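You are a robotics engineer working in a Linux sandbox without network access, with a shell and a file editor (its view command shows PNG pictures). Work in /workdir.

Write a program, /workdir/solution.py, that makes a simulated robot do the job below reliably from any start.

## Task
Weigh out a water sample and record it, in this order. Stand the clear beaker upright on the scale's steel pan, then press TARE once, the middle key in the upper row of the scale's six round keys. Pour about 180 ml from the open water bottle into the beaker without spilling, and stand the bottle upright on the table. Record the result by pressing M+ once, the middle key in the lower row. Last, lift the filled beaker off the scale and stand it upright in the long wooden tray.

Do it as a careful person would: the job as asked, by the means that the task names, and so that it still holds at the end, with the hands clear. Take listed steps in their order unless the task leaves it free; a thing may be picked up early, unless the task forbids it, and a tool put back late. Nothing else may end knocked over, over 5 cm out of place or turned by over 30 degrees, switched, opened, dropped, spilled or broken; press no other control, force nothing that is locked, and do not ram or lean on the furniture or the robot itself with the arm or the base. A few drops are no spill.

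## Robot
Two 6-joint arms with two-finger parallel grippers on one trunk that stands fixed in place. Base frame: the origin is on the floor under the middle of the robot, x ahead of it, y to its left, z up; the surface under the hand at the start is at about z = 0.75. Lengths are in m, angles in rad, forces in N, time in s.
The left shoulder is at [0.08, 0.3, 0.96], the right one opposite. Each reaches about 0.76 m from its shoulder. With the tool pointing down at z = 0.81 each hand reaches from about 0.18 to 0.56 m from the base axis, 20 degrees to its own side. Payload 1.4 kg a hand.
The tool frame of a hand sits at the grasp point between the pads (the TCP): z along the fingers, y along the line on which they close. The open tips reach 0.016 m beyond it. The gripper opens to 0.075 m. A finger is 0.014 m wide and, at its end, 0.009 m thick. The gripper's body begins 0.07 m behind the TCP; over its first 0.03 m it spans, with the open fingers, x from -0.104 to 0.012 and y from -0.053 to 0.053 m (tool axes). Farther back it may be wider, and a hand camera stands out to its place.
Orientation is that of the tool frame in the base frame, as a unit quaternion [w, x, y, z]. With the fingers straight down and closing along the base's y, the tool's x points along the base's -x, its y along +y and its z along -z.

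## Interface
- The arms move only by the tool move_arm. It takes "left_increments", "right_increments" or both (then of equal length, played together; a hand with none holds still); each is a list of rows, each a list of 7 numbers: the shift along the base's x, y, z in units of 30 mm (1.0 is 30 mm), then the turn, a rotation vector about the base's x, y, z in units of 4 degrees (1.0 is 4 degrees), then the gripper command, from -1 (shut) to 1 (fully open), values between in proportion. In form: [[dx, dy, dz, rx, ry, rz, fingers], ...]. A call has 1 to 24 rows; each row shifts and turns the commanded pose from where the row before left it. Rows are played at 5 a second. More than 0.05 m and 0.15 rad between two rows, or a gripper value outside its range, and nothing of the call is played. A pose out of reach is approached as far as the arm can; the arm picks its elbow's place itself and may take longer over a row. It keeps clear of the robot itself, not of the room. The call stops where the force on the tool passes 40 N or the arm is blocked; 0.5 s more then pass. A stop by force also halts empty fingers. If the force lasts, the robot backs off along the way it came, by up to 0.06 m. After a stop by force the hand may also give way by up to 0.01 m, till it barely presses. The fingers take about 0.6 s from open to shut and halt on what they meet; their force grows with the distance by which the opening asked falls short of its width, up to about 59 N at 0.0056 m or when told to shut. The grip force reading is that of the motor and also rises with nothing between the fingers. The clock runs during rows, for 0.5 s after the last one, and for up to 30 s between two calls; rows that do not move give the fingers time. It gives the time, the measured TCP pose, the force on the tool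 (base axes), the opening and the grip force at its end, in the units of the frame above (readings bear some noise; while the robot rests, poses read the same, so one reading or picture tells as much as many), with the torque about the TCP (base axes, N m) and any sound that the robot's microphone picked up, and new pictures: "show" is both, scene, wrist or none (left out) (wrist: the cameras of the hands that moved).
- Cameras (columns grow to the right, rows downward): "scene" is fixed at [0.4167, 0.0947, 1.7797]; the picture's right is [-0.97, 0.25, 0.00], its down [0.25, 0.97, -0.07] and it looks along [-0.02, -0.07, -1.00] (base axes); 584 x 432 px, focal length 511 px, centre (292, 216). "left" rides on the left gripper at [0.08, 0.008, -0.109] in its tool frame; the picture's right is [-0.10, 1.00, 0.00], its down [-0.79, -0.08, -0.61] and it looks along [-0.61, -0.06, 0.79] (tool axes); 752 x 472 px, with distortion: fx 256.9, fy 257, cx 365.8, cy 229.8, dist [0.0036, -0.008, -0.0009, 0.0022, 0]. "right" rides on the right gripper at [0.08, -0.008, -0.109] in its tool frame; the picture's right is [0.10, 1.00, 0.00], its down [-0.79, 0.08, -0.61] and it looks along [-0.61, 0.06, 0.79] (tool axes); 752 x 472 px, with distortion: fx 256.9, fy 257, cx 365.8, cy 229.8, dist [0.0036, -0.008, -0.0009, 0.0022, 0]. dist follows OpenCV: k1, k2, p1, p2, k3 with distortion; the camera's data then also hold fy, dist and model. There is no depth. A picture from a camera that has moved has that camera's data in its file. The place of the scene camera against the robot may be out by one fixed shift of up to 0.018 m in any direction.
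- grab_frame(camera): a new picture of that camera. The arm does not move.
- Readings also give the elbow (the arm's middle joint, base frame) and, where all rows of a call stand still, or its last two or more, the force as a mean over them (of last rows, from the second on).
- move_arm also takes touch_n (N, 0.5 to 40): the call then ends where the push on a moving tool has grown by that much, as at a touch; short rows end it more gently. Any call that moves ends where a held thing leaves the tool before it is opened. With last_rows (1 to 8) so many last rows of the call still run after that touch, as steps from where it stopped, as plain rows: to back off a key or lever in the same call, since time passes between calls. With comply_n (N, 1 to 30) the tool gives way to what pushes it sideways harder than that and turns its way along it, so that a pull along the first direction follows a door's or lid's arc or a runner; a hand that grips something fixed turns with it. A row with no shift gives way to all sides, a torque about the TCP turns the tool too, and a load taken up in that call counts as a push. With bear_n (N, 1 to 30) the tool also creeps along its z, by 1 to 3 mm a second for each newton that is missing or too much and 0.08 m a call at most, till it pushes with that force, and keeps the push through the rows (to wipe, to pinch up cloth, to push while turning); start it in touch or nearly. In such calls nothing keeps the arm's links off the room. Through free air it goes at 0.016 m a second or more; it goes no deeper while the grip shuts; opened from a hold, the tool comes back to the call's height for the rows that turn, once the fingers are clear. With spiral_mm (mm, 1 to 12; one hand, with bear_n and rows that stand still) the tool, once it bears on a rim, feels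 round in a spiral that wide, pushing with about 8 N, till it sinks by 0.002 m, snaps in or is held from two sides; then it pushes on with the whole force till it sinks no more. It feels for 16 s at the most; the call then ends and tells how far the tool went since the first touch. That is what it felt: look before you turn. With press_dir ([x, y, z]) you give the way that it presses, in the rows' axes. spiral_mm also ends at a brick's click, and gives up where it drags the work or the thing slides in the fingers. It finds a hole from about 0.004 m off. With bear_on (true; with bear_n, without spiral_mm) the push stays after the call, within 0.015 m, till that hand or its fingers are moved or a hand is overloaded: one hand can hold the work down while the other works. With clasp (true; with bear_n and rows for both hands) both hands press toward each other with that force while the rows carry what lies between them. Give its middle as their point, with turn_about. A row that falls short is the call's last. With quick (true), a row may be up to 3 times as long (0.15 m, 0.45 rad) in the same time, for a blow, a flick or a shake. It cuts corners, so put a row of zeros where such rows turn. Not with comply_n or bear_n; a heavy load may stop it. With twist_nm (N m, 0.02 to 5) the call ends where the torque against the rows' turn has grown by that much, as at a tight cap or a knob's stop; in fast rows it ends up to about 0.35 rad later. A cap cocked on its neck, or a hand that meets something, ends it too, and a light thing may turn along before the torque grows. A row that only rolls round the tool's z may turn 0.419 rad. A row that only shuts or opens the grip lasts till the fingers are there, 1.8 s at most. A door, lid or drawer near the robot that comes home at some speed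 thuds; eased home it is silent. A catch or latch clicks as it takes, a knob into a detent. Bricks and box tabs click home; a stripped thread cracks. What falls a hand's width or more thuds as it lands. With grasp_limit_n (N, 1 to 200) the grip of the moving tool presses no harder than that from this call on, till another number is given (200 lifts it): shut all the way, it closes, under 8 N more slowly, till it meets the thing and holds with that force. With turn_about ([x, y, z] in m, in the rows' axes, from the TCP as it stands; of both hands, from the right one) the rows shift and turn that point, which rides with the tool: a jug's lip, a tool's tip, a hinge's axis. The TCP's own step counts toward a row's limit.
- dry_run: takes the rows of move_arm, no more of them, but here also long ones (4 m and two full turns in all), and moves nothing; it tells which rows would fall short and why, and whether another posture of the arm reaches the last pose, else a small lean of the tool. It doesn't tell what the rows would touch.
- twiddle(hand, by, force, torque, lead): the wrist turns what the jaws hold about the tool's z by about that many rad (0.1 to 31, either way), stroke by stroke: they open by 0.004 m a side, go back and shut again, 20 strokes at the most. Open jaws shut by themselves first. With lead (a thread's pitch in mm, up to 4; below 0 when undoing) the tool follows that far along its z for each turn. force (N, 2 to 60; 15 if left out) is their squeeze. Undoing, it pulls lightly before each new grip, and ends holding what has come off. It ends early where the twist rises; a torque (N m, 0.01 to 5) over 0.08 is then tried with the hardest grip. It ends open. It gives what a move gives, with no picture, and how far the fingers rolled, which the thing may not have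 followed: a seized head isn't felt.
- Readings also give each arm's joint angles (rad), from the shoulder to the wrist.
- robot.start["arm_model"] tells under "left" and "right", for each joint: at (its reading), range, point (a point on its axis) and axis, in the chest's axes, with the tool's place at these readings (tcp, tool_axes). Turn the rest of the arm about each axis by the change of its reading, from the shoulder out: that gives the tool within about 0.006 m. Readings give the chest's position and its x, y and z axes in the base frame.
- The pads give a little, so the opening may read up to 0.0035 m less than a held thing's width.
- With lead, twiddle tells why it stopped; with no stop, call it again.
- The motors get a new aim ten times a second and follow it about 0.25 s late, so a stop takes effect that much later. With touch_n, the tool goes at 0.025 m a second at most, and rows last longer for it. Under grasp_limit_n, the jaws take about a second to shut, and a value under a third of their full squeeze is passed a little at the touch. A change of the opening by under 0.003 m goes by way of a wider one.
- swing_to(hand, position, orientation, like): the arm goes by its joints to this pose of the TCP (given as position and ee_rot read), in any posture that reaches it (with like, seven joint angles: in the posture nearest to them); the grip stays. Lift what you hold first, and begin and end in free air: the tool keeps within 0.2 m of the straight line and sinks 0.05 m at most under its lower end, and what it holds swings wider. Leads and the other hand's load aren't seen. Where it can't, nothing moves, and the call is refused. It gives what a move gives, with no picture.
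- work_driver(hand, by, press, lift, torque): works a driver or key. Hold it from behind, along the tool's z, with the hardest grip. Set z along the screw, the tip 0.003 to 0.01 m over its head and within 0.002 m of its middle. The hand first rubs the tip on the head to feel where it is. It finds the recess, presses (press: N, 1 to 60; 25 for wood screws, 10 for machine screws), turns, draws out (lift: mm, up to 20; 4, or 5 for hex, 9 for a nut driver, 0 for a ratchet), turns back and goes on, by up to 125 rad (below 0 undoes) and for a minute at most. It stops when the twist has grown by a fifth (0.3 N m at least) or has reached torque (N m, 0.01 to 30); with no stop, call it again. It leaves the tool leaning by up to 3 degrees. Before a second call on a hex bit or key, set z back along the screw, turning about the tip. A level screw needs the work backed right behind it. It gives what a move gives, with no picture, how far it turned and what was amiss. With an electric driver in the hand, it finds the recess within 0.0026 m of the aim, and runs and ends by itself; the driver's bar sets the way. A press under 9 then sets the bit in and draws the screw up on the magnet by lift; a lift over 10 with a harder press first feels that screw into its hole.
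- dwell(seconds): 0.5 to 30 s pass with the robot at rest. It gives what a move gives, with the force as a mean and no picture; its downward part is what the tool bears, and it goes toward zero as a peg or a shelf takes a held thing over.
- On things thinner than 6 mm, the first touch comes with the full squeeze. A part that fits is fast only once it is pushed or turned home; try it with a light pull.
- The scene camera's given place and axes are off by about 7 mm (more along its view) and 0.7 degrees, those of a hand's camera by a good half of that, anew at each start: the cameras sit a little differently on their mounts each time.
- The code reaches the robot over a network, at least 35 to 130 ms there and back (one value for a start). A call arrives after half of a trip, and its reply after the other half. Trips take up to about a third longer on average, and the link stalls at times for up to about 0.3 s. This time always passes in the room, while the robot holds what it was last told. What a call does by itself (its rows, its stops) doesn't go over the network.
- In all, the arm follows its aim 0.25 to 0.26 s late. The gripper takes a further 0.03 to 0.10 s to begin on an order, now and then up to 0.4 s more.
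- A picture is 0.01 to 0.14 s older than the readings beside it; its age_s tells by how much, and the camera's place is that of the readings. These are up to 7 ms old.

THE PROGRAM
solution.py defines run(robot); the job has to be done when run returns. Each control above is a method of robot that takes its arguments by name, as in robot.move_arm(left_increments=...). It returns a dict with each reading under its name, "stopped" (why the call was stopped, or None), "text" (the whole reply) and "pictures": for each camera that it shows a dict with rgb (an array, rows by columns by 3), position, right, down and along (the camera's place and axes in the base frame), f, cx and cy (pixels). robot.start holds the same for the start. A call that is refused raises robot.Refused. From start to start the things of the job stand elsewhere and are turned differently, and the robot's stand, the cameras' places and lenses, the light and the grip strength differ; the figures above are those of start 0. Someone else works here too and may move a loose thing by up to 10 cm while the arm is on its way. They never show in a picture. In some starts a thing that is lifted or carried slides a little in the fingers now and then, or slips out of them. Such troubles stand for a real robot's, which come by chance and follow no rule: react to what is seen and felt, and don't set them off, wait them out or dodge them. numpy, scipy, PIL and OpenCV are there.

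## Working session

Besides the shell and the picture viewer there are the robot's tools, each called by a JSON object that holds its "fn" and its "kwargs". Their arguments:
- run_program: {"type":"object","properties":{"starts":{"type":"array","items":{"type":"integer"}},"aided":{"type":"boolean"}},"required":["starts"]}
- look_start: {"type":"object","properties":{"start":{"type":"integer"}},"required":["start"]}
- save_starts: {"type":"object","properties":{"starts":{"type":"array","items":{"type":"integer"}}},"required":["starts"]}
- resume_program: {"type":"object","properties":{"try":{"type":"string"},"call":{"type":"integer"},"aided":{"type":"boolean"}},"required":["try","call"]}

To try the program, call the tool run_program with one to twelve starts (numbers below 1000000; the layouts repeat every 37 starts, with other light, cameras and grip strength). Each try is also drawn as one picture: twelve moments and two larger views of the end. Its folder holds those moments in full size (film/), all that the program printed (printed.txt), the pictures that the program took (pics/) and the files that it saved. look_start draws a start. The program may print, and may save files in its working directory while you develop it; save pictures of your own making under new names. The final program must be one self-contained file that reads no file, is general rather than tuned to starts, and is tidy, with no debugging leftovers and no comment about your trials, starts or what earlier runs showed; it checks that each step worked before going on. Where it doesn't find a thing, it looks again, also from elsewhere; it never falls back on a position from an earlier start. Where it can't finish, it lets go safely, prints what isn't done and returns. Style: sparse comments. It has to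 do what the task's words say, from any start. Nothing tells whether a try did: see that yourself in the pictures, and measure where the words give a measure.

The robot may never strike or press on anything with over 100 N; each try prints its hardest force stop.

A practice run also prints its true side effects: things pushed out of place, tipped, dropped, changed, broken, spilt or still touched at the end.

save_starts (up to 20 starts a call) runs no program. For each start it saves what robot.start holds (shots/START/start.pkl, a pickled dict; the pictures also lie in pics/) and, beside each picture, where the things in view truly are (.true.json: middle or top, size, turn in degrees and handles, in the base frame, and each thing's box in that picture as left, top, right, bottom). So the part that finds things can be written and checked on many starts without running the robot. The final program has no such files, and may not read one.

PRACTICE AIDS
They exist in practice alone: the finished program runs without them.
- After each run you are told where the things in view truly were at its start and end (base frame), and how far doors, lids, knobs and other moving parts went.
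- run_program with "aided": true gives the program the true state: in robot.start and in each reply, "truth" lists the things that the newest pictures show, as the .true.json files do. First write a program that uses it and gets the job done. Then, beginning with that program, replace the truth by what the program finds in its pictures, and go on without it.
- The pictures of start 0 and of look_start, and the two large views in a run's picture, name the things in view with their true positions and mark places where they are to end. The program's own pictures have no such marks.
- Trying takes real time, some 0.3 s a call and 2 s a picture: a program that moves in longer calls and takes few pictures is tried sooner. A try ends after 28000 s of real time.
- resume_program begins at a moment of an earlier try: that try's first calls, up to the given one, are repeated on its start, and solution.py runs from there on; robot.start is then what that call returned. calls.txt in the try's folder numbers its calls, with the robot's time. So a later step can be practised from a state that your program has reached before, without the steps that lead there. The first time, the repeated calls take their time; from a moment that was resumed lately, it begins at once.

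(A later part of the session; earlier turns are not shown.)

```bash
cd /workdir/dev; cat src/10_arm.py src/20_view.py
```

```text
"""Weighs out a water sample on the bench scale and stands it in the wooden tray.

The right hand moves the beaker, presses the keys and reads the display; the left hand pours.
Both arms are calibrated on the scale's printed panel, and all things are found with the hand cameras.
"""
import time
from contextlib import suppress

import cv2
import numpy as np
from scipy.spatial.transform import Rotation

X, Y, Z = np.eye(3)
TABLE = 0.75
BODY_FRONT, BODY_TOP = 0.205, 0.88
inv, norm, rad = np.linalg.inv, np.linalg.norm, np.radians


class Failed(Exception):
    """A step that could not be finished."""


class Setback(Failed):
    """A mishap after which the step can be begun again."""


def turn(vector):
    return cv2.Rodrigues(np.asarray(vector, float))[0]


def turn_vector(R):
    return Rotation.from_matrix(R).as_rotvec()


def frame(R, p):
    T = np.eye(4)
    T[:3, :3], T[:3, 3] = R, p
    return T


def shifted(T, by):
    return frame(T[:3, :3], T[:3, 3] + by)


def apply(T, points):
    return np.asarray(points) @ T[:3, :3].T + T[:3, 3]


def apart(A, B):
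    """Shift and turn that lead from frame A to frame B."""
    return np.r_[B[:3, 3] - A[:3, 3], turn_vector(B[:3, :3] @ A[:3, :3].T)]


def level(heading):
    return np.array([np.cos(rad(heading)), np.sin(rad(heading)), 0.0])


def bearing(vector):
    return np.degrees(np.arctan2(vector[1], vector[0]))


def aim(p, heading, lift, roll=0.0):
    """Tool frame at p; a lift of 0 degrees points the fingers down, 90 along the heading."""
    return frame(turn(Z * rad(heading)) @ turn(-Y * rad(lift)) @ np.diag([-1.0, 1, -1]) @ turn(Z * rad(roll)), p)


def eased(rows):
    s = np.arange(1, rows + 1) / rows
    return s * s * (3 - 2 * s)


class Chain:
    """Kinematics of one arm."""

    def __init__(self, model, chest):
        used = [i for i, axis in enumerate(model["axis"]) if any(axis)]
        self.home = np.array(model["at"])[used]
        self.low, self.high = np.array(model["range"])[used].T
        self.points = np.array(model["point"])[used] + chest
        self.axes = np.array(model["axis"])[used]
        self.axes /= norm(self.axes, axis=1)[:, None]
        self.tool = frame(Rotation.from_matrix(np.array(model["tool_axes"]).T).as_matrix(), np.add(model["tcp"], chest))
        upper, fore = np.diff(self.points[1:4], axis=0)
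        straight = self.home[2] - np.arccos(upper @ fore / norm(upper) / norm(fore))
        self.low[2] = straight + 0.12

    def walk(self, q):
        R, p, points, axes = np.eye(3), np.zeros(3), [], []
        for point, axis, angle in zip(self.points, self.axes, q - self.home):
            points.append(R @ point + p)
            axes.append(R @ axis)
            R = R @ turn(axis * angle)
            p = points[-1] - R @ point
        return frame(R, p) @ self.tool, np.array(points), np.array(axes)

    def pose(self, q):
        return self.walk(q)[0]

    def jacobian(self, q, point=(0, 0, 0)):
        T, points, axes = self.walk(q)
        return np.r_[np.cross(axes, apply(T, point) - points).T, axes.T]

    def solve(self, target, q, offset=0.0):
        """Joint angles near q for a tool frame, and how far they miss it."""
        weight = np.array([1, 1, 1, 0.2, 0.2, 0.2])
        for _ in range(30):
            T, points, axes = self.walk(q + offset)
            error = apart(T, target) * weight
            if norm(error) < 3e-5:
                break
            J = np.r_[np.cross(axes, T[:3, 3] - points).T, axes.T] * weight[:, None]
            pull = J.T @ error
            J[:, ((q <= self.low) & (pull < 0)) | ((q >= self.high) & (pull > 0))] = 0
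            step = J.T @ np.linalg.solve(J @ J.T + 1e-5 * np.eye(6), error)
            q = np.clip(q + step * min(1, 0.4 / (np.abs(step).max() + 1e-9)), self.low, self.high)
            if np.abs(step).max() < 1e-5:
                break
        return q, norm(error)


class Arm:
    """Moves one arm in true coordinates, making up for its soft joints, their friction and the load."""

    STIFFNESS = np.array([80, 80, 80, 10, 10, 10.0])
    FRICTION = rad([0.2, 0.6, 0.45, 0.3, 0.35, 0.25])

    def __init__(self, robot, hand):
        self.robot, self.hand = robot, hand
        self.chain = Chain(robot.start["arm_model"][hand], robot.start["chest position"])
        self.shoulder = self.chain.points[0]
        self.q = self.chain.home
        self.read(robot.start)
        self.goal, self.command = self.q.copy(), self.q.copy()
        self.offset, self.way = np.zeros((2, 6))
        self.force, self.point = np.zeros((2, 3))
        self.grip = 1.0
        self.given_mount = inv(self.chain.pose(self.q)) @ camera_frame(robot.start["pictures"][hand])
        self.mount = self.given_mount
        self.tips, self.backdrop = None, [robot.start["pictures"][hand]["rgb"][..., 1]]
        self.held, self.clicks = None, 0

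    def read(self, reply):
        w, x, y, z = reply[self.hand + "_ee_rot"]
        T = frame(Rotation.from_quat([x, y, z, w]).as_matrix(), reply[self.hand + "_position"])
        self.q = self.chain.solve(T, np.delete(reply[self.hand + "_joint angles"], 2))[0]
        self.gap, self.clock = reply[self.hand + "_finger_gap"], reply["clock"]

    @property
    def pose(self):
        return self.chain.pose(self.q + self.offset)

    @property
    def planned(self):
        return self.chain.pose(self.goal + self.offset)

    def room(self, target):
        """The least angle that a joint has left at this pose, sparing the elbow most; below 0 out of reach."""
        q, miss = self.chain.solve(target, self.chain.home, self.offset)
        eye = apply(self.chain.pose(q), self.given_mount[:3, 3])
        miss = max(miss, min(BODY_FRONT - eye[0], BODY_TOP - eye[2]))
        left = np.minimum(q - self.chain.low, self.chain.high - q) * [1, 1, 0.3, 1, 1, 1]
        return left.min() if miss < 5e-4 else -10 * miss

    def pick(self, plans, margin=0.12):
        """The first plan, a list of tool frames, that leaves the joints this much room, else the roomiest."""
        tried = []
        for plan in plans:
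            tried.append((min(self.room(T) for T in plan), plan))
            if tried[-1][0] >= margin:
                return plan
        room, plan = max(tried, key=lambda t: t[0])
        note('little room', round(room, 2))  #dbg
        if room < -0.05:
            raise Failed(f"the place is out of the {self.hand} arm's reach")
        return plan

    def sag(self, force):
        return self.chain.jacobian(self.goal, self.point)[:3].T @ force / self.STIFFNESS

    def follow(self, goals, force=None, rest=1, **options):
        """Play joint goals, one a row, while the force that the tool exerts goes over to a new value."""
        force = self.force if force is None else np.asarray(force, float)
        commands = []
        for s, goal in zip(eased(len(goals)), goals):
            self.way = np.clip(self.way + (goal - self.goal) / rad(0.15), -1, 1)
            self.goal = goal
            command = goal + self.sag(self.force + s * (force - self.force)) + self.way * self.FRICTION
            command = np.clip(command, self.chain.low + 0.005, self.chain.high - 0.005)
            last = commands[-1] if commands else self.command
            step = apart(self.chain.pose(last), self.chain.pose(command))
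            parts = 1 + int(max(norm(step[:3]) / 0.045, norm(step[3:]) / 0.135))
            commands += list(np.linspace(last, command, parts + 1)[1:])
        self.force = force
        commands += commands[-1:] * rest
        for first in range(0, len(commands), 24):
            self.play(commands[first:first + 24], options)

    def play(self, commands, options):
        poses = [self.chain.pose(q) for q in [self.command] + commands]
        units = np.repeat([0.03, rad(4)], 3)
        rows = [(apart(A, B) / units).tolist() + [self.grip] for A, B in zip(poses, poses[1:])]
        reply = self.robot.move_arm(**{self.hand + "_increments": rows}, **options)
        self.read(reply)
        self.command = commands[-1]
        self.clicks += sum(line.count("click") for line in reply["text"].splitlines() if "heard" in line)
        trace(self, reply, len(rows))  #dbg
        if reply["stopped"]:
            self.goal, self.command, self.way = self.q - self.sag(self.force), self.q.copy(), np.zeros(6)
            raise Setback(f"the {self.hand} arm was stopped ({reply['stopped']})")
        if "out of reach" in reply["text"] and norm(apart(self.planned, self.pose)[:3]) > 0.015:
            self.goal, self.way = self.q.copy(), np.zeros(6)
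            self.command = self.q + self.sag(self.force)
            raise Setback(f"the {self.hand} arm fell short")

    def trace(self, targets, **options):
        """Go through these tool frames, one a row."""
        goals = [self.goal]
        for target in targets:
            goals.append(self.chain.solve(target, goals[-1], self.offset)[0])
        self.follow(goals[1:], **options)

    def move(self, target, speed=0.1, **options):
        """Go on a straight line."""
        start = self.planned
        step = apart(start, target)
        rows = 2 + int(5 * max(norm(step[:3]), 0.2 * norm(step[3:])) / speed)
        self.trace([frame(turn(s * step[3:]) @ start[:3, :3], start[:3, 3] + s * step[:3]) for s in eased(rows)], **options)

    def travel(self, target):
        self.move(target, 0.16)

    def shift(self, by, speed, **options):
        self.move(shifted(self.planned, by), speed, **options)

    def point_at(self, place, point, along, within, rounds=2):
        """Use the wrist, the finest part of the arm, to bring a point of the tool onto a line through a place."""
        across = np.eye(3) - np.outer(along, along)
        for _ in range(rounds):
            error = across @ (place - apply(self.pose, point))
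            if norm(error) < within:
                break
            J = across @ self.chain.jacobian(self.q + self.offset, point)[:3] * [0, 0, 0, 1, 1, 0]
            step = J.T @ np.linalg.solve(J @ J.T + 3e-3 * np.eye(3), error)
            self.follow([self.goal + np.clip(step, -0.06, 0.06)])

    def relax(self):
        """Stop pushing and stay where the arm has got to."""
        self.goal, self.way = self.q.copy(), np.zeros(6)
        self.follow([self.goal] * 3, force=np.zeros(3))

    def fingers(self, grip, squeeze=200):
        self.grip = grip
        self.follow([self.goal], rest=4, grasp_limit_n=squeeze)

    def look(self):
        view = View(self, self.robot.grab_frame(camera=self.hand)["pictures"][self.hand])
        if self.gap > 0.073:
            self.backdrop = self.backdrop[-4:] + [view.rgb[..., 1]]
        return view


def camera_frame(picture):
    axes = np.array([picture["right"], picture["down"], picture["along"]]).T
    return frame(Rotation.from_matrix(axes).as_matrix(), picture["position"])


def blur(image, sigma):
    return cv2.GaussianBlur(image, (0, 0), sigma, borderType=cv2.BORDER_REPLICATE)


def sample(image, pixels):
    flat = np.nan_to_num(pixels).astype(np.float32).reshape(-1, pixels.shape[-2], 2)
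    values = cv2.remap(image, flat, None, cv2.INTER_LINEAR, borderMode=cv2.BORDER_REPLICATE)
    return values.reshape(pixels.shape[:-1] + image.shape[2:])


def outline(corners, spacing):
    """Evenly spaced points along a run of straight edges."""
    corners = np.asarray(corners, float)
    return np.concatenate([np.linspace(a, b, max(1, round(norm(b - a) / spacing)), endpoint=False)
                           for a, b in zip(corners, corners[1:])] + [corners[-1:]])


class View:
    """A picture of a hand camera; its place follows the arm's calibration."""

    def __init__(self, arm, picture):
        self.arm = arm
        self.rgb = picture["rgb"].astype(np.float32)
        self.q = arm.chain.solve(camera_frame(picture) @ inv(arm.given_mount), arm.q)[0]
        self.gap = arm.gap
        self.focal = np.array([picture["f"], picture.get("fy", picture["f"])])
        self.centre = np.array([picture["cx"], picture["cy"]])
        self.distortion = np.array(picture.get("dist", np.zeros(5)), float)
        keep(self)  #dbg

    @property
    def tool(self):
        return self.arm.chain.pose(self.q + self.arm.offset)

    @property
    def pose(self):
        return self.tool @ self.arm.mount

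    def project(self, points, pose=None):
        local = apply(inv(self.pose if pose is None else pose), points)
        depth = np.maximum(local[..., 2], 1e-3)
        x, y = np.clip(local[..., 0] / depth, -2, 2), np.clip(local[..., 1] / depth, -2, 2)
        k1, k2, p1, p2, k3 = self.distortion
        r = np.minimum(x * x + y * y, 4)
        gain = 1 + r * (k1 + r * (k2 + r * k3))
        bent = [x * gain + 2 * p1 * x * y + p2 * (r + 2 * x * x), y * gain + p1 * (r + 2 * y * y) + 2 * p2 * x * y]
        return np.stack(bent, -1) * self.focal + self.centre

    def ray(self, pixel):
        K = np.array([[self.focal[0], 0, self.centre[0]], [0, self.focal[1], self.centre[1]], [0, 0, 1]])
        x, y = cv2.undistortPoints(np.array([[pixel]], float), K, self.distortion)[0, 0]
        return self.pose[:3, :3] @ [x, y, 1] / norm([x, y, 1])

    def at_height(self, pixel, z):
        eye, ray = self.pose[:3, 3], self.ray(pixel)
        return eye + ray * (z - eye[2]) / ray[2]

    def inside(self, pixels):
        rows, columns = self.rgb.shape[:2]
        return np.all((pixels > 1) & (pixels < [columns - 2, rows - 2]), axis=-1)


FINGER = np.array([[-0.018, 0.0375, 0.002], [-0.006, 0.0375, 0.016], [0.006, 0.0375, 0.016],
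                   [0.006, 0.0405, 0.016], [0.006, 0.0445, -0.009], [0.006, 0.050, -0.024]])
OPEN_TIPS = np.array([[0.006, -0.039, 0.016], [0.006, 0.039, 0.016]])


def find_fingertips(view):
    """Pixels of the open fingertips: they stay dark and in place while the room moves behind them."""
    image = blur(np.sqrt(np.max(view.arm.backdrop, axis=0)), 0.7)
    slope = np.dstack(np.gradient(image)[::-1])
    tips = []
    for side, tip in zip((-1, 1), view.project(OPEN_TIPS, view.arm.given_mount)):
        edge = outline(view.project(FINGER * [1, side, 1], view.arm.given_mount), 1.5)
        outward = np.gradient(edge, axis=0)[:, ::-1] * [side, -side]
        outward /= norm(outward, axis=1)[:, None]
        best = np.zeros(2)
        for reach, step in ((24, 1), (1.5, 0.125)):
            span = np.arange(-reach, reach + step, step)
            shifts = best + np.dstack(np.meshgrid(span, span)).reshape(-1, 2)
            scores = (sample(slope, edge + shifts[:, None]) * outward).sum(-1).mean(-1)
            best = shifts[scores.argmax()]
        if scores.max() < 0.25:
            return None
        tips.append(tip + best)
    return np.array(tips)
```

```bash
cd /workdir/dev; cat src/30_panel.py src/40_display.py src/50_things.py
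```

```text
# The scale's panel, in mm from the TARE key: u to the right, v up the slope.
SLOPE = rad(38.6)
PANEL_UNIT = np.array([0.001005, 0.00099, 0.001])
PANEL_BOUNDS = (-162, 36, -50, 30)
PANEL_MIDDLE = np.array([-63, -10, 0]) * PANEL_UNIT
PANEL_HEIGHT, KEY_HEIGHT = TABLE + 0.07, 0.0028
KEYS = np.array([(-17.9, 0), (0, 0), (17.9, 0), (-22.95, -19.1), (-5.05, -19.1), (12.85, -19.1)])
TARE, MEMORY_PLUS = KEYS[1], KEYS[4]


def on_panel(uv):
    uv = np.asarray(uv, float)
    return np.concatenate([uv, 0 * uv[..., :1]], -1) * PANEL_UNIT


def panel_frame(place, yaw):
    return frame(turn(Z * yaw) @ turn(X * SLOPE), place)


def draw_panel():
    fine = 8
    u0, u1, v0, v1 = PANEL_BOUNDS
    image = np.full(((v1 - v0) * fine, (u1 - u0) * fine, 3), (200, 204, 192), np.uint8)

    def pixels(uv):
        return np.round(((np.array(uv, float) - [u0, v1]) * [fine, -fine] - 0.5) * 16).astype(np.int32)

    def shape(corners, colour):
        cv2.fillPoly(image, [pixels(corners)], colour, cv2.LINE_8, 4)

    def box(left, right, bottom, top, colour):
        shape([(left, bottom), (right, bottom), (right, top), (left, top)], colour)

    box(-74.2, 29.2, -12.8, 26.2, (160, 172, 170))
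    shape([(-154.6, -43.8), (29.2, -43.8), (29.2, 16.4), (-19.4, 16.4), (-36.5, -3.5), (-74.8, -3.5),
           (-81.2, -12.8), (-154.6, -12.8)], (42, 47, 50))
    shape([(-15.2, 18.7), (29.2, 18.7), (29.2, 26.2), (-8.8, 26.2)], (42, 47, 50))
    box(-125.7, -36.1, -4.2, 21.4, (40, 22, 26))
    box(-124, -37.8, -2.5, 19.7, (102, 44, 50))
    box(-91, -42, 3, 17, (160, 62, 72))
    shape([(-151.8, 1), (-148.6, -2.2), (-131.4, -2.2), (-128.2, 1), (-128.2, 17.1), (-131.4, 20.3),
           (-148.6, 20.3), (-151.8, 17.1)], (165, 85, 95))
    box(-145, -135, 1, 18.5, (195, 160, 165))
    box(-56.6, -39.4, -40.7, -10.8, (192, 203, 207))
    box(-54.5, -41.5, -16.5, -12.5, (105, 115, 122))
    box(-121, -79, -9.5, -6, (150, 154, 150))
    for lettering in [(-147, -109, -28.5, -23.5), (-92, -70, -26.5, -21), (-102, -61, -33, -29.5),
                      (-98, -64, -38.5, -35), (-32, 25, -37.3, -34.3), (-74, -42, -9.5, -5.5)]:
        box(*lettering, (95, 101, 101))
    for key in KEYS:
        cv2.circle(image, tuple(pixels(key).tolist()), int(5.4 * fine * 16), (150, 136, 133), -1, cv2.LINE_8, 4)
    return cv2.resize(image, None, fx=1 / fine, fy=1 / fine, interpolation=cv2.INTER_AREA).astype(np.float32)


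PANEL = draw_panel()


def panel_grid(step, margin=(0, 0)):
    u0, u1, v0, v1 = PANEL_BOUNDS
    u = np.arange(u0 - margin[0] + step / 2, u1 + margin[0], step)
    v = np.arange(v1 + margin[1] - step / 2, v0 - margin[1], -step)
    uv = np.dstack(np.meshgrid(u, v))
    to_key = norm(uv[:, :, None] - KEYS, axis=-1).min(-1)
    return on_panel(uv) + np.clip(8.5 - to_key, 0, 1)[..., None] * KEY_HEIGHT * Z


def guess_panels(view):
    """Panel frames that would explain the reddest spots of the picture as the display."""
    red, green, blue = np.moveaxis(view.rgb, -1, 0)
    redness = blur(np.maximum(red - green - 2 * np.maximum(green - blue, 0), 0), 4)
    for _ in range(3):
        pixel = cv2.minMaxLoc(redness)[3]
        cv2.circle(redness, pixel, 30, 0, -1)
        if view.ray(pixel)[2] < -0.2:
            for yaw in rad([0, 20, -20]):
                T = panel_frame(view.at_height(pixel, PANEL_HEIGHT + 0.006), yaw)
                yield shifted(T, -T[:3, :3] @ on_panel((-75, 10)))


def search_panel(view, guess, margin, turns):
    """Slide the drawn panel over the picture; gives the match and the panel's frame."""
    def pattern(image):
        image = np.dstack([image[..., 1], image[..., 0] - image[..., 1]])
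        return blur(image, 1) - blur(image, 8)

    template = pattern(cv2.resize(PANEL, None, fx=0.5, fy=0.5, interpolation=cv2.INTER_AREA))
    found = []
    for angle in turns:
        R = turn(Z * rad(angle))
        T = guess @ frame(R, PANEL_MIDDLE - R @ PANEL_MIDDLE)
        seen = pattern(sample(view.rgb, view.project(apply(T, panel_grid(2, margin)))))
        _, match, _, (x, y) = cv2.minMaxLoc(cv2.matchTemplate(seen, template, cv2.TM_CCOEFF_NORMED))
        found.append((match, shifted(T, T[:3, :3] @ on_panel((2 * x - margin[0], margin[1] - 2 * y)))))
    return max(found, key=lambda f: f[0])


def align_panel(view, guess, widths=(4, 2, 1, 1)):
    """Fit the panel's whole pose to the picture; gives it with the share of edges that agree and its information."""
    grid, eye = panel_grid(1), view.pose
    green = np.ascontiguousarray(view.rgb[..., 1])
    prior = np.diag(np.repeat([0.03, 0.08], 3) ** -2.0)
    corner, along_u, along_v = view.project(apply(guess, PANEL_MIDDLE + 0.001 * np.array([0 * X, X, Y])), eye)
    softness = 0.9 * norm(inv(np.c_[along_u - corner, along_v - corner] + 1e-6 * np.eye(2)), axis=1).clip(0, 5)
    T = guess
    for width in widths:
        wanted = cv2.GaussianBlur(blur(PANEL[..., 1], width), (0, 0), softness[0], sigmaY=softness[1])
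        down, right = np.gradient(wanted)
        trust = np.ones_like(wanted)
        for _ in range(8):
            pixels = view.project(apply(T, grid), eye)
            visible = view.inside(pixels).astype(np.float32)
            seen = blur(sample(green, pixels), width)
            weight = visible * trust + 1e-4
            total = blur(weight, 14)
            seen_mean, wanted_mean = blur(weight * seen, 14) / total, blur(weight * wanted, 14) / total
            gain = np.sqrt((blur(weight * (wanted - wanted_mean) ** 2, 14) / total + 50)
                           / (blur(weight * (seen - seen_mean) ** 2, 14) / total + 50))
            error = (seen - seen_mean) * gain + wanted_mean - wanted
            trust = 1 / (1 + blur(error * error, 2) / 400) ** 2
            rays = grid - apply(inv(T), eye[:3, 3])
            slope = np.dstack([right, -down, (down * rays[..., 1] - right * rays[..., 0]) / rays[..., 2]]) * 1000
            J = np.dstack([slope, np.cross(grid - PANEL_MIDDLE, slope)]).reshape(-1, 6)
            weighted = J.T * (visible * trust).ravel() / (16000 * width)
            information = weighted @ J
            step = -np.linalg.solve(information + prior, weighted @ error.ravel() + prior @ panel_change(guess, T))
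            R = turn(step[3:])
            T = T @ frame(R, PANEL_MIDDLE + step[:3] - R @ PANEL_MIDDLE)
            if np.abs(step * np.repeat([1, 0.1], 3)).max() < 3e-5 * width:
                break
    edges = right * right + down * down
    return T, float((visible * trust * edges).sum() / edges.sum()), information


def panel_change(A, B):
    """Shift of the panel's middle and turn from frame A to frame B, in the panel's axes."""
    D = inv(A) @ B
    return np.r_[apply(D, PANEL_MIDDLE) - PANEL_MIDDLE, turn_vector(D[:3, :3])]


class Scale:
    """The scale's place, fitted together with the arms' joint offsets and camera mounts to all sights of its panel."""

    SPREAD = np.r_[rad([1.0, 1.0, 1.0, 2.5, 2.5, 2.5]), [0.003] * 3, rad([0.4] * 3)]

    def __init__(self, arms):
        self.arms, self.sights, self.panel = arms, [], None
        self.state = np.zeros(28)

    def at(self, offset):
        """A place given from the TARE key in the scale's level axes."""
        return self.state[24:27] + turn(Z * self.state[27]) @ offset

    @property
    def heading(self):
        return np.degrees(self.state[27])

    def see(self, view):
        """Look for the panel in a picture and learn from it; gives the panel's frame there, or None."""
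        known = sum(sight[0] is view.arm for sight in self.sights)
        margin, turns = ((20, 16), (0,)) if known > 2 else ((70, 50), (-6, 0, 6))
        guesses = [] if self.panel is None else [self.panel]
        guesses += [] if known > 2 else guess_panels(view)
        match, T = max((search_panel(view, guess, margin, turns) for guess in guesses), key=lambda f: f[0], default=(0, None))
        if match < 0.4:
            note('no panel', round(match, 2))  #dbg
            return None
        T, agreement, information = align_panel(view, T)
        if agreement < 0.4:
            note('poor panel', round(match, 2), round(agreement, 2))  #dbg
            return None
        if self.panel is None:
            self.state[24:] = *T[:3, 3], rad(bearing(T[:3, 0]))
        else:  #dbg
            note('panel', view.arm.hand, round(match, 2), round(agreement, 2), 'off', panel_change(self.panel, T) * np.repeat([1000, 57.3], 3))  #dbg
        noise = 4 * inv(information + np.eye(6)) + np.diag(np.repeat([0.0012, rad(0.25)], 3) ** 2)
        local = inv(view.pose) @ T
        self.sights.append((view.arm, view.q, local, inv(np.linalg.cholesky(noise))))
        self.fit()
        return view.pose @ local

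    def adopt(self, state):
        self.panel = panel_frame(state[24:27], state[27])
        for arm, part in zip(self.arms, state[:24].reshape(2, 12)):
            arm.offset, arm.mount = part[:6], arm.given_mount @ frame(turn(part[9:]), part[6:9])

    def errors(self, state):
        self.adopt(state)
        rows = [white @ panel_change(self.panel, arm.chain.pose(q + arm.offset) @ arm.mount @ local) for arm, q, local, white in self.sights]
        rows += [(arm.tips[0].project(OPEN_TIPS, arm.mount) - arm.tips[1]).ravel() / 0.6 for arm in self.arms if arm.tips]
        return rows + [np.r_[state[:24] / np.tile(self.SPREAD, 2), (state[26] - PANEL_HEIGHT) / 0.003]]

    def fit(self):
        for _ in range(6):
            rows = self.errors(self.state)
            weight = np.concatenate([np.full(len(row), (1 + row @ row / 16) ** -0.35) for row in rows[:-1]] + [np.ones(25)])
            error = np.concatenate(rows)
            J = np.array([np.concatenate(self.errors(self.state + d)) - error for d in 1e-5 * np.eye(28)]).T / 1e-5
            step = np.linalg.lstsq(J * weight[:, None], -error * weight, rcond=None)[0]
            self.state = self.state + step
            if np.abs(step).max() < 1e-3:
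                break
        self.adopt(self.state)


DIGIT_CENTRES = (-100.1, -86.7, -73.3, -60.0, -46.6)
SEGMENTS = np.array([[(-1.6, 6.5), (1.6, 6.5)], [(3.8, 4.4), (3.8, 2.2)], [(3.8, -2.2), (3.8, -4.4)],
                     [(-1.6, -6.4), (1.6, -6.4)], [(-3.8, -4.4), (-3.8, -2.2)], [(-3.8, 2.2), (-3.8, 4.4)],
                     [(-1.4, 0), (1.4, 0)], [(0, 3.2), (0, -3.2)]])
GLYPHS = {"0": "abcdef", "1": "bc", "2": "abdeg", "3": "abcdg", "4": "bcfg", "5": "acdfg", "6": "acdefg",
          "7": "abc", "8": "abcdefg", "9": "abcdfg", "-": "g", " ": ""}
GLYPH_SEGMENTS = np.array([[name in lit for name in "abcdefg"] for lit in GLYPHS.values()], float)


def read_display(view, panel):
    """The grams that the display shows, or None where it cannot be read."""
    spots = SEGMENTS + SEGMENTS[..., 1:] * [0.11, 0] + np.array([(u, 10) for u in DIGIT_CENTRES])[:, None, None]
    span = np.arange(-1.5, 1.6, 0.5)
    shifts = np.dstack(np.meshgrid(span, span)).reshape(-1, 1, 1, 1, 2)
    redness = view.rgb[..., 0] - view.rgb[..., 1]
    levels = sample(redness, view.project(apply(panel, on_panel(spots + shifts)))).mean(-1)
    levels = levels[..., :7] - levels[..., 7:]
    levels = levels[np.maximum(levels, 0).sum((1, 2)).argmax()]
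    bright = levels.max(1)
    if np.median(bright) < 12:
        return None
    levels = np.clip(levels / np.maximum(0.85 * bright, 0.6 * np.median(bright))[:, None], 0, 1)
    misfit = ((levels[:, None] - GLYPH_SEGMENTS) ** 2).sum(-1)
    text = "".join(list(GLYPHS)[i] for i in misfit.argmin(1)).strip()
    ranked = np.sort(misfit, 1)
    note('display', repr(text), ranked[:, 0].max().round(2), (ranked[:, 1] - ranked[:, 0]).min().round(2), np.median(bright).round())  #dbg
    if ranked[:, 0].max() > 1 or (ranked[:, 1] - ranked[:, 0]).min() < 0.1 or not text.lstrip("-").isdigit() or len(text) < 4:
        return None
    return int(text)


BEAKER_RADIUS, BEAKER_HEIGHT = 0.035, 0.095
BOTTLE_HEIGHT, MOUTH_RADIUS, RING_HEIGHT, RING_RADIUS = 0.213, 0.012, 0.199, 0.0158
TRAY_SIZE, TRAY_FLOOR, TRAY_RIM = np.array([0.3, 0.125]), 0.006, 0.016


def around(view, bases, model):
    """Pixels of a round thing's points (towards the camera, sideways, up) for each place of its base."""
    towards = (view.pose[:3, 3] - bases) * [1, 1, 0]
    towards /= norm(towards, axis=1)[:, None]
    axes = np.stack([towards, np.cross(Z, towards), np.broadcast_to(Z, towards.shape)], 1)
    return view.project(bases[:, None] + model @ axes)


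def circle(radius, height, angles):
    return np.stack([radius * np.cos(angles), radius * np.sin(angles), np.full(len(angles), height)], -1)


def side_lines(profile, spacing):
    return [outline([(0.003, side * radius, height) for radius, height in profile], spacing) for side in (-1, 1)]


def outline_match(view, width, lines):
    """How well the picture's edges run along these lines of a round thing."""
    down, right = np.gradient(blur(np.sqrt(view.rgb.mean(-1)), 0.7))
    energy = blur(right * right + down * down, 1.0)
    flow = blur(np.dstack([down * down - right * right, -2 * right * down]), 1.0) / (energy + 0.01)[..., None]
    flow = blur(flow * hand_mask(view)[..., None], max(0.5, width))
    starts, ends = np.concatenate([line[:-1] for line in lines]), np.concatenate([line[1:] for line in lines])
    model = np.r_[0.55 * starts + 0.45 * ends, 0.45 * starts + 0.55 * ends]

    def match(bases):
        first, second = np.split(around(view, bases, model), 2, axis=1)
        x, y = np.moveaxis(second - first, -1, 0)
        along = np.dstack([x * x - y * y, 2 * x * y]) / (x * x + y * y + 1e-9)[..., None]
        middle = (first + second) / 2
        return ((sample(flow, middle) * along).sum(-1) * view.inside(middle)).mean(-1)

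    return match


def beaker_match(view, width):
    rings = [circle(radius, height, np.linspace(0, 2 * np.pi, count + 1))
             for radius, height, count in ((0.0345, 0.0945, 32), (0.026, 0.003, 16), (0.0345, 0.001, 16))]
    return outline_match(view, width, rings + side_lines([(0.0345, 0.01), (0.0345, 0.09)], 0.008))


def band(radius, height, beside):
    """Points on the near half of a coloured band, each paired with a point just off it."""
    on = circle(radius, height, np.arcsin(np.linspace(-0.9, 0.9, 9)))
    ends = circle(radius - 0.002, height, rad([-70, 70, -70, 70]))
    return np.r_[on, ends], np.r_[on + beside * Z, ends + np.outer([-1, 1, -1, 1], 0.005 * Y)]


def bottle_match(view, width):
    """How well its outline, the label's blue borders and the yellow neck ring show where a bottle would be."""
    red, green, blue = np.moveaxis(blur(view.rgb, max(0.5, width)), -1, 0)
    blueness = np.maximum((blue - red) / (blue + red + 30), -0.06)
    yellowness = (green - blue) / (green + blue + 30) - np.maximum((red - green) / (red + green + 30), 0)
    parts = [(blueness, 0.2, band(0.032, 0.0605, -0.005)), (blueness, 0.1, band(0.032, 0.1095, -0.005)),
             (yellowness, 0.2, band(RING_RADIUS, RING_HEIGHT, -0.007))]
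    borders = [circle(0.032, height, rad(np.linspace(-70, 70, 8))) for height in (0.0595, 0.1095)]
    edges = outline_match(view, width, borders + side_lines([(0.0315, 0.015), (0.0315, 0.136), (0.0135, 0.186)], 0.012))

    def match(bases):
        total = edges(bases) / 2
        for image, contrast, (on, off) in parts:
            pixels = around(view, bases, np.r_[on, off])
            first, second = np.split(sample(image, pixels), 2, axis=1)
            total += (np.tanh((first - second) / contrast) * view.inside(pixels[:, :len(on)])).mean(-1) / 6
        return total

    return match


def unroll_label(view, in_hand):
    """The near side of the held bottle, one row a millimetre."""
    side = np.stack([circle(0.032, height, rad(np.arange(120, 241, 2))) for height in np.arange(26, 136) / 1000])
    image = np.log(sample(view.rgb, view.project(apply(view.tool @ in_hand, side))) + 20)
    return blur(image, 0.7) - blur(image, 4)


def track_label(view, first_view, first_in_hand):
    """The bottle's frame in the hand, by how its label has moved since it was grasped, and the match."""
    label, found = unroll_label(first_view, first_in_hand)[30:88, 3:-3], []
    for lean in range(-12, 13):
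        leaning = frame(turn(Y * rad(lean)), 0) @ first_in_hand
        _, match, _, (_, row) = cv2.minMaxLoc(cv2.matchTemplate(unroll_label(view, leaning), label, cv2.TM_CCOEFF_NORMED))
        found.append((leaning @ frame(np.eye(3), (row - 30) / 1000 * Z), match - 0.003 * abs(lean)))
    return max(found, key=lambda f: f[1])


def locate(matcher, views, centre, reach):
    """The best place for a thing's base within reach of a centre, and its match in these views."""
    def scores(bases, step):
        total, count = np.zeros((2, len(bases)))
        for number, view in enumerate(views):
            if (number, step) not in matches:
                matches[number, step] = matcher(view, 0.35 * step * view.focal[0] / norm(view.pose[:3, 3] - centre - 0.05 * Z))
            seen = np.flatnonzero(view.inside(view.project(bases + 0.07 * Z)))
            count[seen] += 1
            for first in range(0, len(seen), 4000):
                total[seen[first:first + 4000]] += matches[number, step](bases[seen[first:first + 4000]])
        return total / np.sqrt(len(views) * np.maximum(count, 1)) - 0.02 * ((bases[:, 2] - centre[2]) / 0.008) ** 2

    def grid(middle, reach, step):
        spans = [np.arange(-round(r / step), round(r / step) + 1) * step for r in reach]
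        return middle + np.stack(np.meshgrid(*spans), -1).reshape(-1, 3)

    matches, found = {}, []
    coarse = 0.006 if max(reach) > 0.15 else 0.004
    bases = grid(centre, (*reach, 0 if max(reach) > 0.15 else 0.008), coarse)
    score = scores(bases, coarse)
    for _ in range(3):
        best = bases[score.argmax()]
        score[norm(bases - best, axis=1) < 0.02] = -1
        for step in (0.002, 0.001, 0.0005):
            near = grid(best, np.array([5, 5, 3]) * step, step)
            fine = scores(near, step)
            best = near[fine.argmax()]
        found.append((best, fine.max()))
    return max(found, key=lambda f: f[1])


def hand_mask(view):
    """1 where the picture shows the room, 0 where the gripper may hide it."""
    mask = np.ones(view.rgb.shape[:2], np.float32)
    for side in (-1, 1):
        finger = [(x, side * (view.gap / 2 + y), z) for x, y, z in
                  ((0.009, -0.003, 0.02), (-0.008, -0.003, 0.02), (0.009, 0.007, 0.02), (0.016, 0.028, -0.07),
                   (0.016, -0.003, -0.07), (-0.104, -0.003, -0.07), (-0.104, 0.028, -0.07))]
        body = [(x, side * y, z) for x in (0.016, -0.104) for y in (0, 0.06) for z in (-0.065, -0.11)]
        for corners in (finger, body):
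            cv2.fillConvexPoly(mask, cv2.convexHull(view.project(apply(view.tool, corners)).astype(np.int32)), 0)
    return mask


def match_tray(views, centre, reach, headings):
    """Where a long rectangle is darker wood than the table around it: match, middle of its floor and heading."""
    step, half = 0.003, 60
    u, v = np.meshgrid(*[np.arange(-half - round(r / step), half + round(r / step) + 1) * step for r in reach])
    ground = np.dstack([u + centre[0], v + centre[1], np.full(u.shape, centre[2] - TRAY_FLOOR)])
    layers = []
    for view in views:
        for height, facing in ((0.001, 1), (TRAY_RIM, -1)):
            pixels = view.project(ground + height * Z)
            red, green, blue = np.moveaxis(sample(view.rgb, pixels), -1, 0)
            seen = view.inside(pixels) * sample(hand_mask(view), pixels)
            brown = seen * (red > 1.15 * green) * (green > 1.1 * blue)
            warm = seen * (red > green) * (green > 1.07 * blue)
            layers.append((np.log(green + 10), brown, warm, facing * (view.pose[:3, 3] - ground)))
    best = (-1, None, None)
    for heading in headings:
        total = 0
        for quarter in range(4):
            outward, along = level(heading + 90 * quarter), level(heading + 90 * quarter + 90)
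            depth, length = np.roll(TRAY_SIZE, quarter)
            off, contrast = outward * 0.005 / step, 0
            for shade, brown, warm, sight in layers:
                darker = np.tanh((slide(shade, off) - slide(shade, -off)) / 0.5)
                contrast += darker * slide(warm, off) * slide(brown, -off) * (sight @ outward > 0)
            contrast = blur(contrast / len(views), 1)
            spots = outward * depth / 2 + np.outer(np.linspace(-0.43, 0.43, (3, 8)[quarter % 2]), along * length)
            for x, y, _ in np.round(spots / step).astype(int) + half:
                total += contrast[y:y + u.shape[0] - 2 * half, x:x + u.shape[1] - 2 * half] / 22
        _, match, _, (x, y) = cv2.minMaxLoc(total)
        if match > best[0]:
            best = (match, ground[y + half, x + half] + TRAY_FLOOR * Z, heading)
    return best


def find_tray(views, centre, reach):
    """The tray's frame, x along it, or None."""
    _, middle, heading = match_tray(views, centre, reach, range(0, 180, 6))
    match, middle, heading = max((match_tray(views, middle - drop * Z, (0.018, 0.018), range(heading - 3, heading + 4))
                                  for drop in (0, 0.005, 0.01)), key=lambda f: f[0])
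    tray_report(middle, heading, match, views[0].arm.hand)  #dbg
    return frame(turn(Z * rad(heading)), (*middle[:2], centre[2])) if match > 0.25 else None


def slide(image, by):
    shift = np.array([[1, 0, -by[0]], [0, 1, -by[1]]])
    return cv2.warpAffine(image, shift, image.shape[::-1], borderMode=cv2.BORDER_REPLICATE)
```

```bash
cd /workdir/dev; sed -n 1,300p src/90_job.py
```

```text
# Places in the scale's level axes, from the TARE key; those of a hand come with heading and lift.
PAN, PAN_HALF = np.array([-0.062, 0.129, 0.037]), np.array([0.107, 0.096])
PARK = np.array([-0.032, 0.33, -0.07])
SIGHTS = {"right": [(-0.13, -0.23, 55, 35), (-0.2, -0.12, 45, 30), (-0.2, -0.16, 5, 30), (-0.25, -0.36, 15, 20)],
          "left": [(-0.26, -0.05, 15, 35), (-0.3, -0.16, -10, 40), (-0.25, -0.11, -20, 35), (-0.28, -0.04, -35, 25),
                   (-0.29, 0.22, 0, 25)]}
DISPLAY_SIGHTS = [(-0.125, -0.115, 50, 50), (-0.16, -0.09, 35, 50), (-0.11, -0.14, 60, 45)]
TRAY_SIGHTS = [(-0.22, -0.2, -20, 20), (-0.25, -0.32, 15, 20)]
TRAY_WATCH = (-0.22, 0.04, -55, 30)

ABOVE_ALL = TABLE + 0.265
PRESS_POINT = np.array([0.005, 0.001, 0.016])
SAMPLE, SHORTFALL, GRAM = 180, 7, 0.00981
POUR_AXIS, POUR_SPIN = 15, 35
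ATTEMPTS, LEAST_MATCH = 6, 0.33


class Thing:
    """A round thing, and the stages of a hand's way to it: distance, height over the grip and lift."""

    def __init__(self, name, matcher, tracker, width, weight, squeeze, stages):
        self.name, self.matcher, self.tracker = name, matcher, tracker
        self.width, self.weight, self.squeeze, self.stages = width, weight, squeeze, stages
        self.place = self.in_hand = self.first_hold = None

    def held_at(self, base, heading):
        return frame(turn(Z * rad(heading)), base) @ inv(self.in_hand)


def grip_at(base, heading, lift, height):
    return aim(base + 0.003 * level(heading) + height * Z, heading, lift)


def heading_of(T):
    return bearing(T[:3, 1]) - 90


def lift_of(T):
    return np.degrees(np.arccos(-T[2, 2]))


def lifts_near(wanted):
    return sorted(range(10, 81, 5), key=lambda lift: abs(lift - wanted))


class Job:
    def __init__(self, robot):
        _S['job'] = self  #dbg
        self.robot = robot
        self.left, self.right = Arm(robot, "left"), Arm(robot, "right")
        self.scale = Scale((self.left, self.right))
        self.beaker = Thing("beaker", beaker_match, None, 0.069, 1.0, 25,
                            [(0.13, 0.145, 30), (0.075, 0.065, 45), (0.07, 0.012, 90), (0.05, 0.004, 90)])
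        self.bottle = Thing("bottle", bottle_match, track_label, 0.06, 4.3, 30,
                            [(0.16, 0.177, 40), (0.14, 0.112, 55), (0.09, 0.052, 65), (0.052, 0.01, 90)])
        self.display, self.tared = None, False
        self.grams = self.tilt = 0

    # Looking

    @property
    def floor(self):
        return self.scale.at(PARK)[2]

    def hover(self, arm, place, heading, lift):
        arm.travel(arm.pick([aim(place, heading, near)] for near in lifts_near(lift))[0])

    def look_from(self, arm, x, y, heading, lift, height=ABOVE_ALL):
        self.hover(arm, (*self.scale.at((x, y, 0))[:2], height), self.scale.heading + heading, lift)
        return arm.look()

    def rest(self, arm):
        self.hover(arm, (0.38, arm.shoulder[1], ABOVE_ALL), 0, 20)

    def calibrate(self, view):
        if view.arm.tips is None:
            tips = find_fingertips(view)
            view.arm.tips = None if tips is None else (view, tips)
        return self.scale.see(view)

    def tour(self, arm):
        views = []
        for sight in SIGHTS[arm.hand]:
            views.append(self.look_from(arm, *sight))
            self.calibrate(views[-1])
        return views

    def survey(self):
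        tag('survey')  #dbg
        for arm in self.scale.arms:
            arm.travel(aim((*arm.pose[:2, 3], ABOVE_ALL), 0, 20))
        for x, y, heading in ((0.45, -0.2, 50), (0.42, -0.1, 25), (0.5, -0.25, 70), (0.42, -0.25, 5), (0.42, -0.25, -30)):
            self.hover(self.right, (x, y, ABOVE_ALL), heading, 35)
            views = [self.right.look()]
            if self.calibrate(views[0]) is not None:
                break
        else:
            raise Failed("the scale was not found")
        views += self.tour(self.right)
        tag('survey left')  #dbg
        views += self.tour(self.left)
        note('state', np.degrees(self.scale.state[:6]), self.scale.state[6:9] * 1000, np.degrees(self.scale.state[12:18]), self.scale.state[18:21] * 1000, self.scale.state[24:27] * 1000, self.scale.heading)  #dbg
        self.search(self.bottle, views)
        self.search(self.beaker, views)

    def search(self, thing, views):
        """Look for a thing all over the table and the pan."""
        table = np.r_[self.scale.at((-0.06, -0.02, 0))[:2], self.floor]
        found = [locate(thing.matcher, views, *area) for area in ((table, (0.27, 0.42)), (self.scale.at(PAN), PAN_HALF))]
        thing.place, match = max(found, key=lambda f: f[1])
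        report(thing, thing.place, match, 'search')  #dbg

    def follow_up(self, thing, view, reach):
        """Find a thing again near its last place; gives how far it is from there."""
        place, match = locate(thing.matcher, [view], thing.place, (reach, reach))
        report(thing, place, match, 'wide' if reach > 0.05 else 'near')  #dbg
        if match < LEAST_MATCH:
            raise Setback(f"the {thing.name} is not where it was")
        moved, thing.place = norm(place - thing.place), place
        return moved

    def watch(self):
        """Turn the right camera on the display and the pan."""
        self.right.grip = -1
        for sight in DISPLAY_SIGHTS:
            self.display = self.scale.see(self.look_from(self.right, *sight, ABOVE_ALL - 0.03))
            if self.display is not None:
                return
        raise Setback("the scale's panel cannot be seen")

    def reading(self):
        grams = read_display(self.right.look(), self.display)
        return read_display(self.right.look(), self.display) if grams is None else grams

    def weigh(self):
        """The display's reading, once it is steady."""
        last = None
        for _ in range(8):
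            grams = self.reading()
            if None not in (grams, last) and abs(grams - last) <= 1:
                return grams
            last = grams
            self.robot.dwell(seconds=0.6)
        raise Setback("the display cannot be read")

    def on_pan(self, place):
        return np.all(np.abs(place - self.scale.at(PAN)) < (*PAN_HALF - BEAKER_RADIUS, 0.02))

    def beaker_moved(self):
        """Check the beaker's place on the pan; where the hand left it is kept as the finer figure."""
        left_at = self.beaker.place
        moved = self.follow_up(self.beaker, self.right.look(), 0.12) > 0.018
        self.beaker.place = np.r_[(self.beaker.place if moved else left_at)[:2], self.scale.at(PAN)[2]]
        return moved

    # Handling

    def stage(self, arm, grip, heading, distance, rise, lift):
        """A tool frame on the way to a grip from which the camera sees the thing's base."""
        def plans():
            for near in lifts_near(lift):
                eye = apply(aim((rise + 0.06) * Z, 0, near), arm.mount[:3, 3])
                away = max(distance, eye[0] + eye[2] * np.tan(rad(near + 1)))
                yield [aim(grip + rise * Z - away * level(heading), heading, near)]
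        return arm.pick(plans(), 0.08)[0]

    def grasp(self, arm, thing, plans, first_stage=0):
        """Go to a thing in stages, looking at each, and close the fingers on it."""
        arm.grip, number = 1.0, first_stage
        for _ in range(3 * len(thing.stages)):
            if number <= max(first_stage, 2):
                target = arm.pick(plans(thing.place), 0.15)[0]
                heading, lift, height = heading_of(target), lift_of(target), target[2, 3] - thing.place[2]
            distance, rise, flattest = thing.stages[number]
            tag(f'{thing.name} stage {number}')  #dbg
            close = number >= 2
            arm.move(self.stage(arm, thing.place + height * Z, heading, distance, rise, min(flattest, lift)), 0.07 if close else 0.16)
            moved = self.follow_up(thing, arm.look(), 0.016 if close else 0.12)
            if close and moved > 0.019:
                raise Setback(f"the {thing.name} has moved")
            number += moved < 0.03
            if number == len(thing.stages):
                break
        else:
            raise Setback(f"the {thing.name} keeps moving")
        tag(f'{thing.name} in')  #dbg
        target, ahead = grip_at(thing.place, heading, lift, height), level(heading)
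        note('grip', round(heading), round(lift), round(height, 3))  #dbg
        arm.move(shifted(target, -0.038 * ahead), 0.04)
        arm.point_at(apply(target, 0.01 * Z), 0.01 * Z, ahead, 0.002)
        arm.shift(ahead * (ahead @ (target[:3, 3] - arm.pose[:3, 3])), 0.04)
        arm.look()  #dbg
        arm.fingers(-1, thing.squeeze)
        if abs(arm.gap - thing.width) > 0.0052:
            raise Setback(f"the fingers did not close round the {thing.name}")
        across = arm.pose[:3, 1]
        thing.place = thing.place - across * (across @ (thing.place - arm.pose[:3, 3]))
        thing.in_hand = inv(arm.pose) @ frame(turn(Z * rad(heading)), thing.place)
        thing.first_hold = (arm.look(), thing.in_hand) if thing.tracker else None
        arm.held, arm.point = thing, apply(thing.in_hand, 0.8 * height * Z)
        tell(arm, thing)  #dbg

    def check_hold(self, arm):
        """Check that the thing is still in the fingers, and follow small slides."""
        thing = arm.held
        slipped = abs(arm.gap - thing.width) > 0.0052
        if thing.tracker and not slipped:
            in_hand, match = thing.tracker(arm.look(), *thing.first_hold)
            note('track', round(match, 2), apart(thing.first_hold[1], in_hand) * np.repeat([1000, 57.3], 3))  #dbg
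            thing.in_hand = in_hand if match > 0.5 else thing.in_hand
            slipped = match <= 0.5 or norm(apart(thing.first_hold[1], in_hand)[:3]) > 0.022
        tell(arm, thing)  #dbg
        if slipped:
            raise Setback(f"the {thing.name} has slipped")

    def lift(self, arm, weight):
        thing = arm.held
        tag(f'{thing.name} lift')  #dbg
        arm.move(thing.held_at(thing.place + 0.025 * Z, heading_of(arm.planned)), 0.03, force=weight * Z)
        self.check_hold(arm)

    def carry(self, arm, base, heading=None):
        arm.move(arm.held.held_at(base, bearing(base - arm.shoulder) if heading is None else heading), 0.09)
        self.check_hold(arm)

    def over_pan(self, place):
        return np.r_[place[:2], self.scale.at(PAN)[2] + 0.035]

    def drawn_in(self, place):
        """Over a place at carrying height, but nearer where the right arm would be stretched."""
        away = (place - self.right.shoulder) * [1, 1, 0]
        return self.over_pan(place - away * max(0, 1 - 0.67 / norm(away)))

    def set_down(self, arm, base):
        """Lower the held thing until its weight is off the arm, and open the fingers."""
        thing, heading = arm.held, heading_of(arm.planned)
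        tag(f'{thing.name} down')  #dbg
        arm.move(thing.held_at(base + 0.02 * Z, heading), 0.06)
        tell(arm, thing)  #dbg
        arm.move(thing.held_at(base - 0.002 * Z, heading), 0.02)
        arm.follow([arm.goal] * 8, force=-1.2 * Z)
        thing.place = np.r_[(arm.pose @ thing.in_hand)[:2, 3], base[2]]
        tell(arm, thing)  #dbg
        arm.relax()
        arm.fingers(1)
        arm.held = None

    def withdraw(self, arm):
        tag('withdraw')  #dbg
        T = arm.planned
        back = -level(heading_of(T))
        if T[2, 3] < ABOVE_ALL - 0.02:
            arm.shift(0.045 * back + 0.025 * Z, 0.05)
            self.hover(arm, (*(T[:3, 3] + 0.08 * back)[:2], ABOVE_ALL), heading_of(T), 50)

    def inspect(self, arm, thing):
        """Check from above that a thing stands where it was left; gives the picture."""
        arm.travel(self.stage(arm, thing.place + 0.08 * Z, heading_of(arm.planned), *thing.stages[0]))
        view = arm.look()
        self.follow_up(thing, view, 0.12)
        return view

    def let_go(self, arm):
        """Stand a held thing back where it was taken, open the hand and draw it clear."""
        thing = arm.held
        tag('let go')  #dbg
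        arm.follow([arm.goal], rest=5)
        if thing:
            base, heading = (arm.pose @ thing.in_hand)[:3, 3], heading_of(arm.planned)
            if arm.gap > 0.02:
                if norm((base - thing.place)[:2]) > 0.02:
                    for place in (base, thing.place):
                        arm.move(thing.held_at(self.over_pan(place), heading), 0.08)
                self.set_down(arm, thing.place)
            else:
                on_pan = np.r_[base[:2], self.scale.at(PAN)[2]]
                thing.place, arm.held = on_pan if self.on_pan(on_pan) else np.r_[base[:2], self.floor], None
                arm.shift(0.04 * Z, 0.05, force=np.zeros(3))
        arm.relax()
        if arm.gap > 0.02:
            arm.fingers(1)
        self.withdraw(arm)

    def persist(self, step, arm, thing):
        """Do a step; after a setback free the hand and begin again, from the second time on with a new search."""
        for attempt in range(ATTEMPTS):
            try:
                if attempt:
                    self.let_go(arm)
                    other = self.left if arm is self.right else self.right
                    if other.held is None:
                        self.rest(other)
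                if attempt > 1 and thing:
                    self.search(thing, self.tour(arm))
                return step()
            except Setback as setback:
                print(f"Setback: {setback}.")
                note('SETBACK', setback)  #dbg
        raise Failed("it went wrong too often")
```

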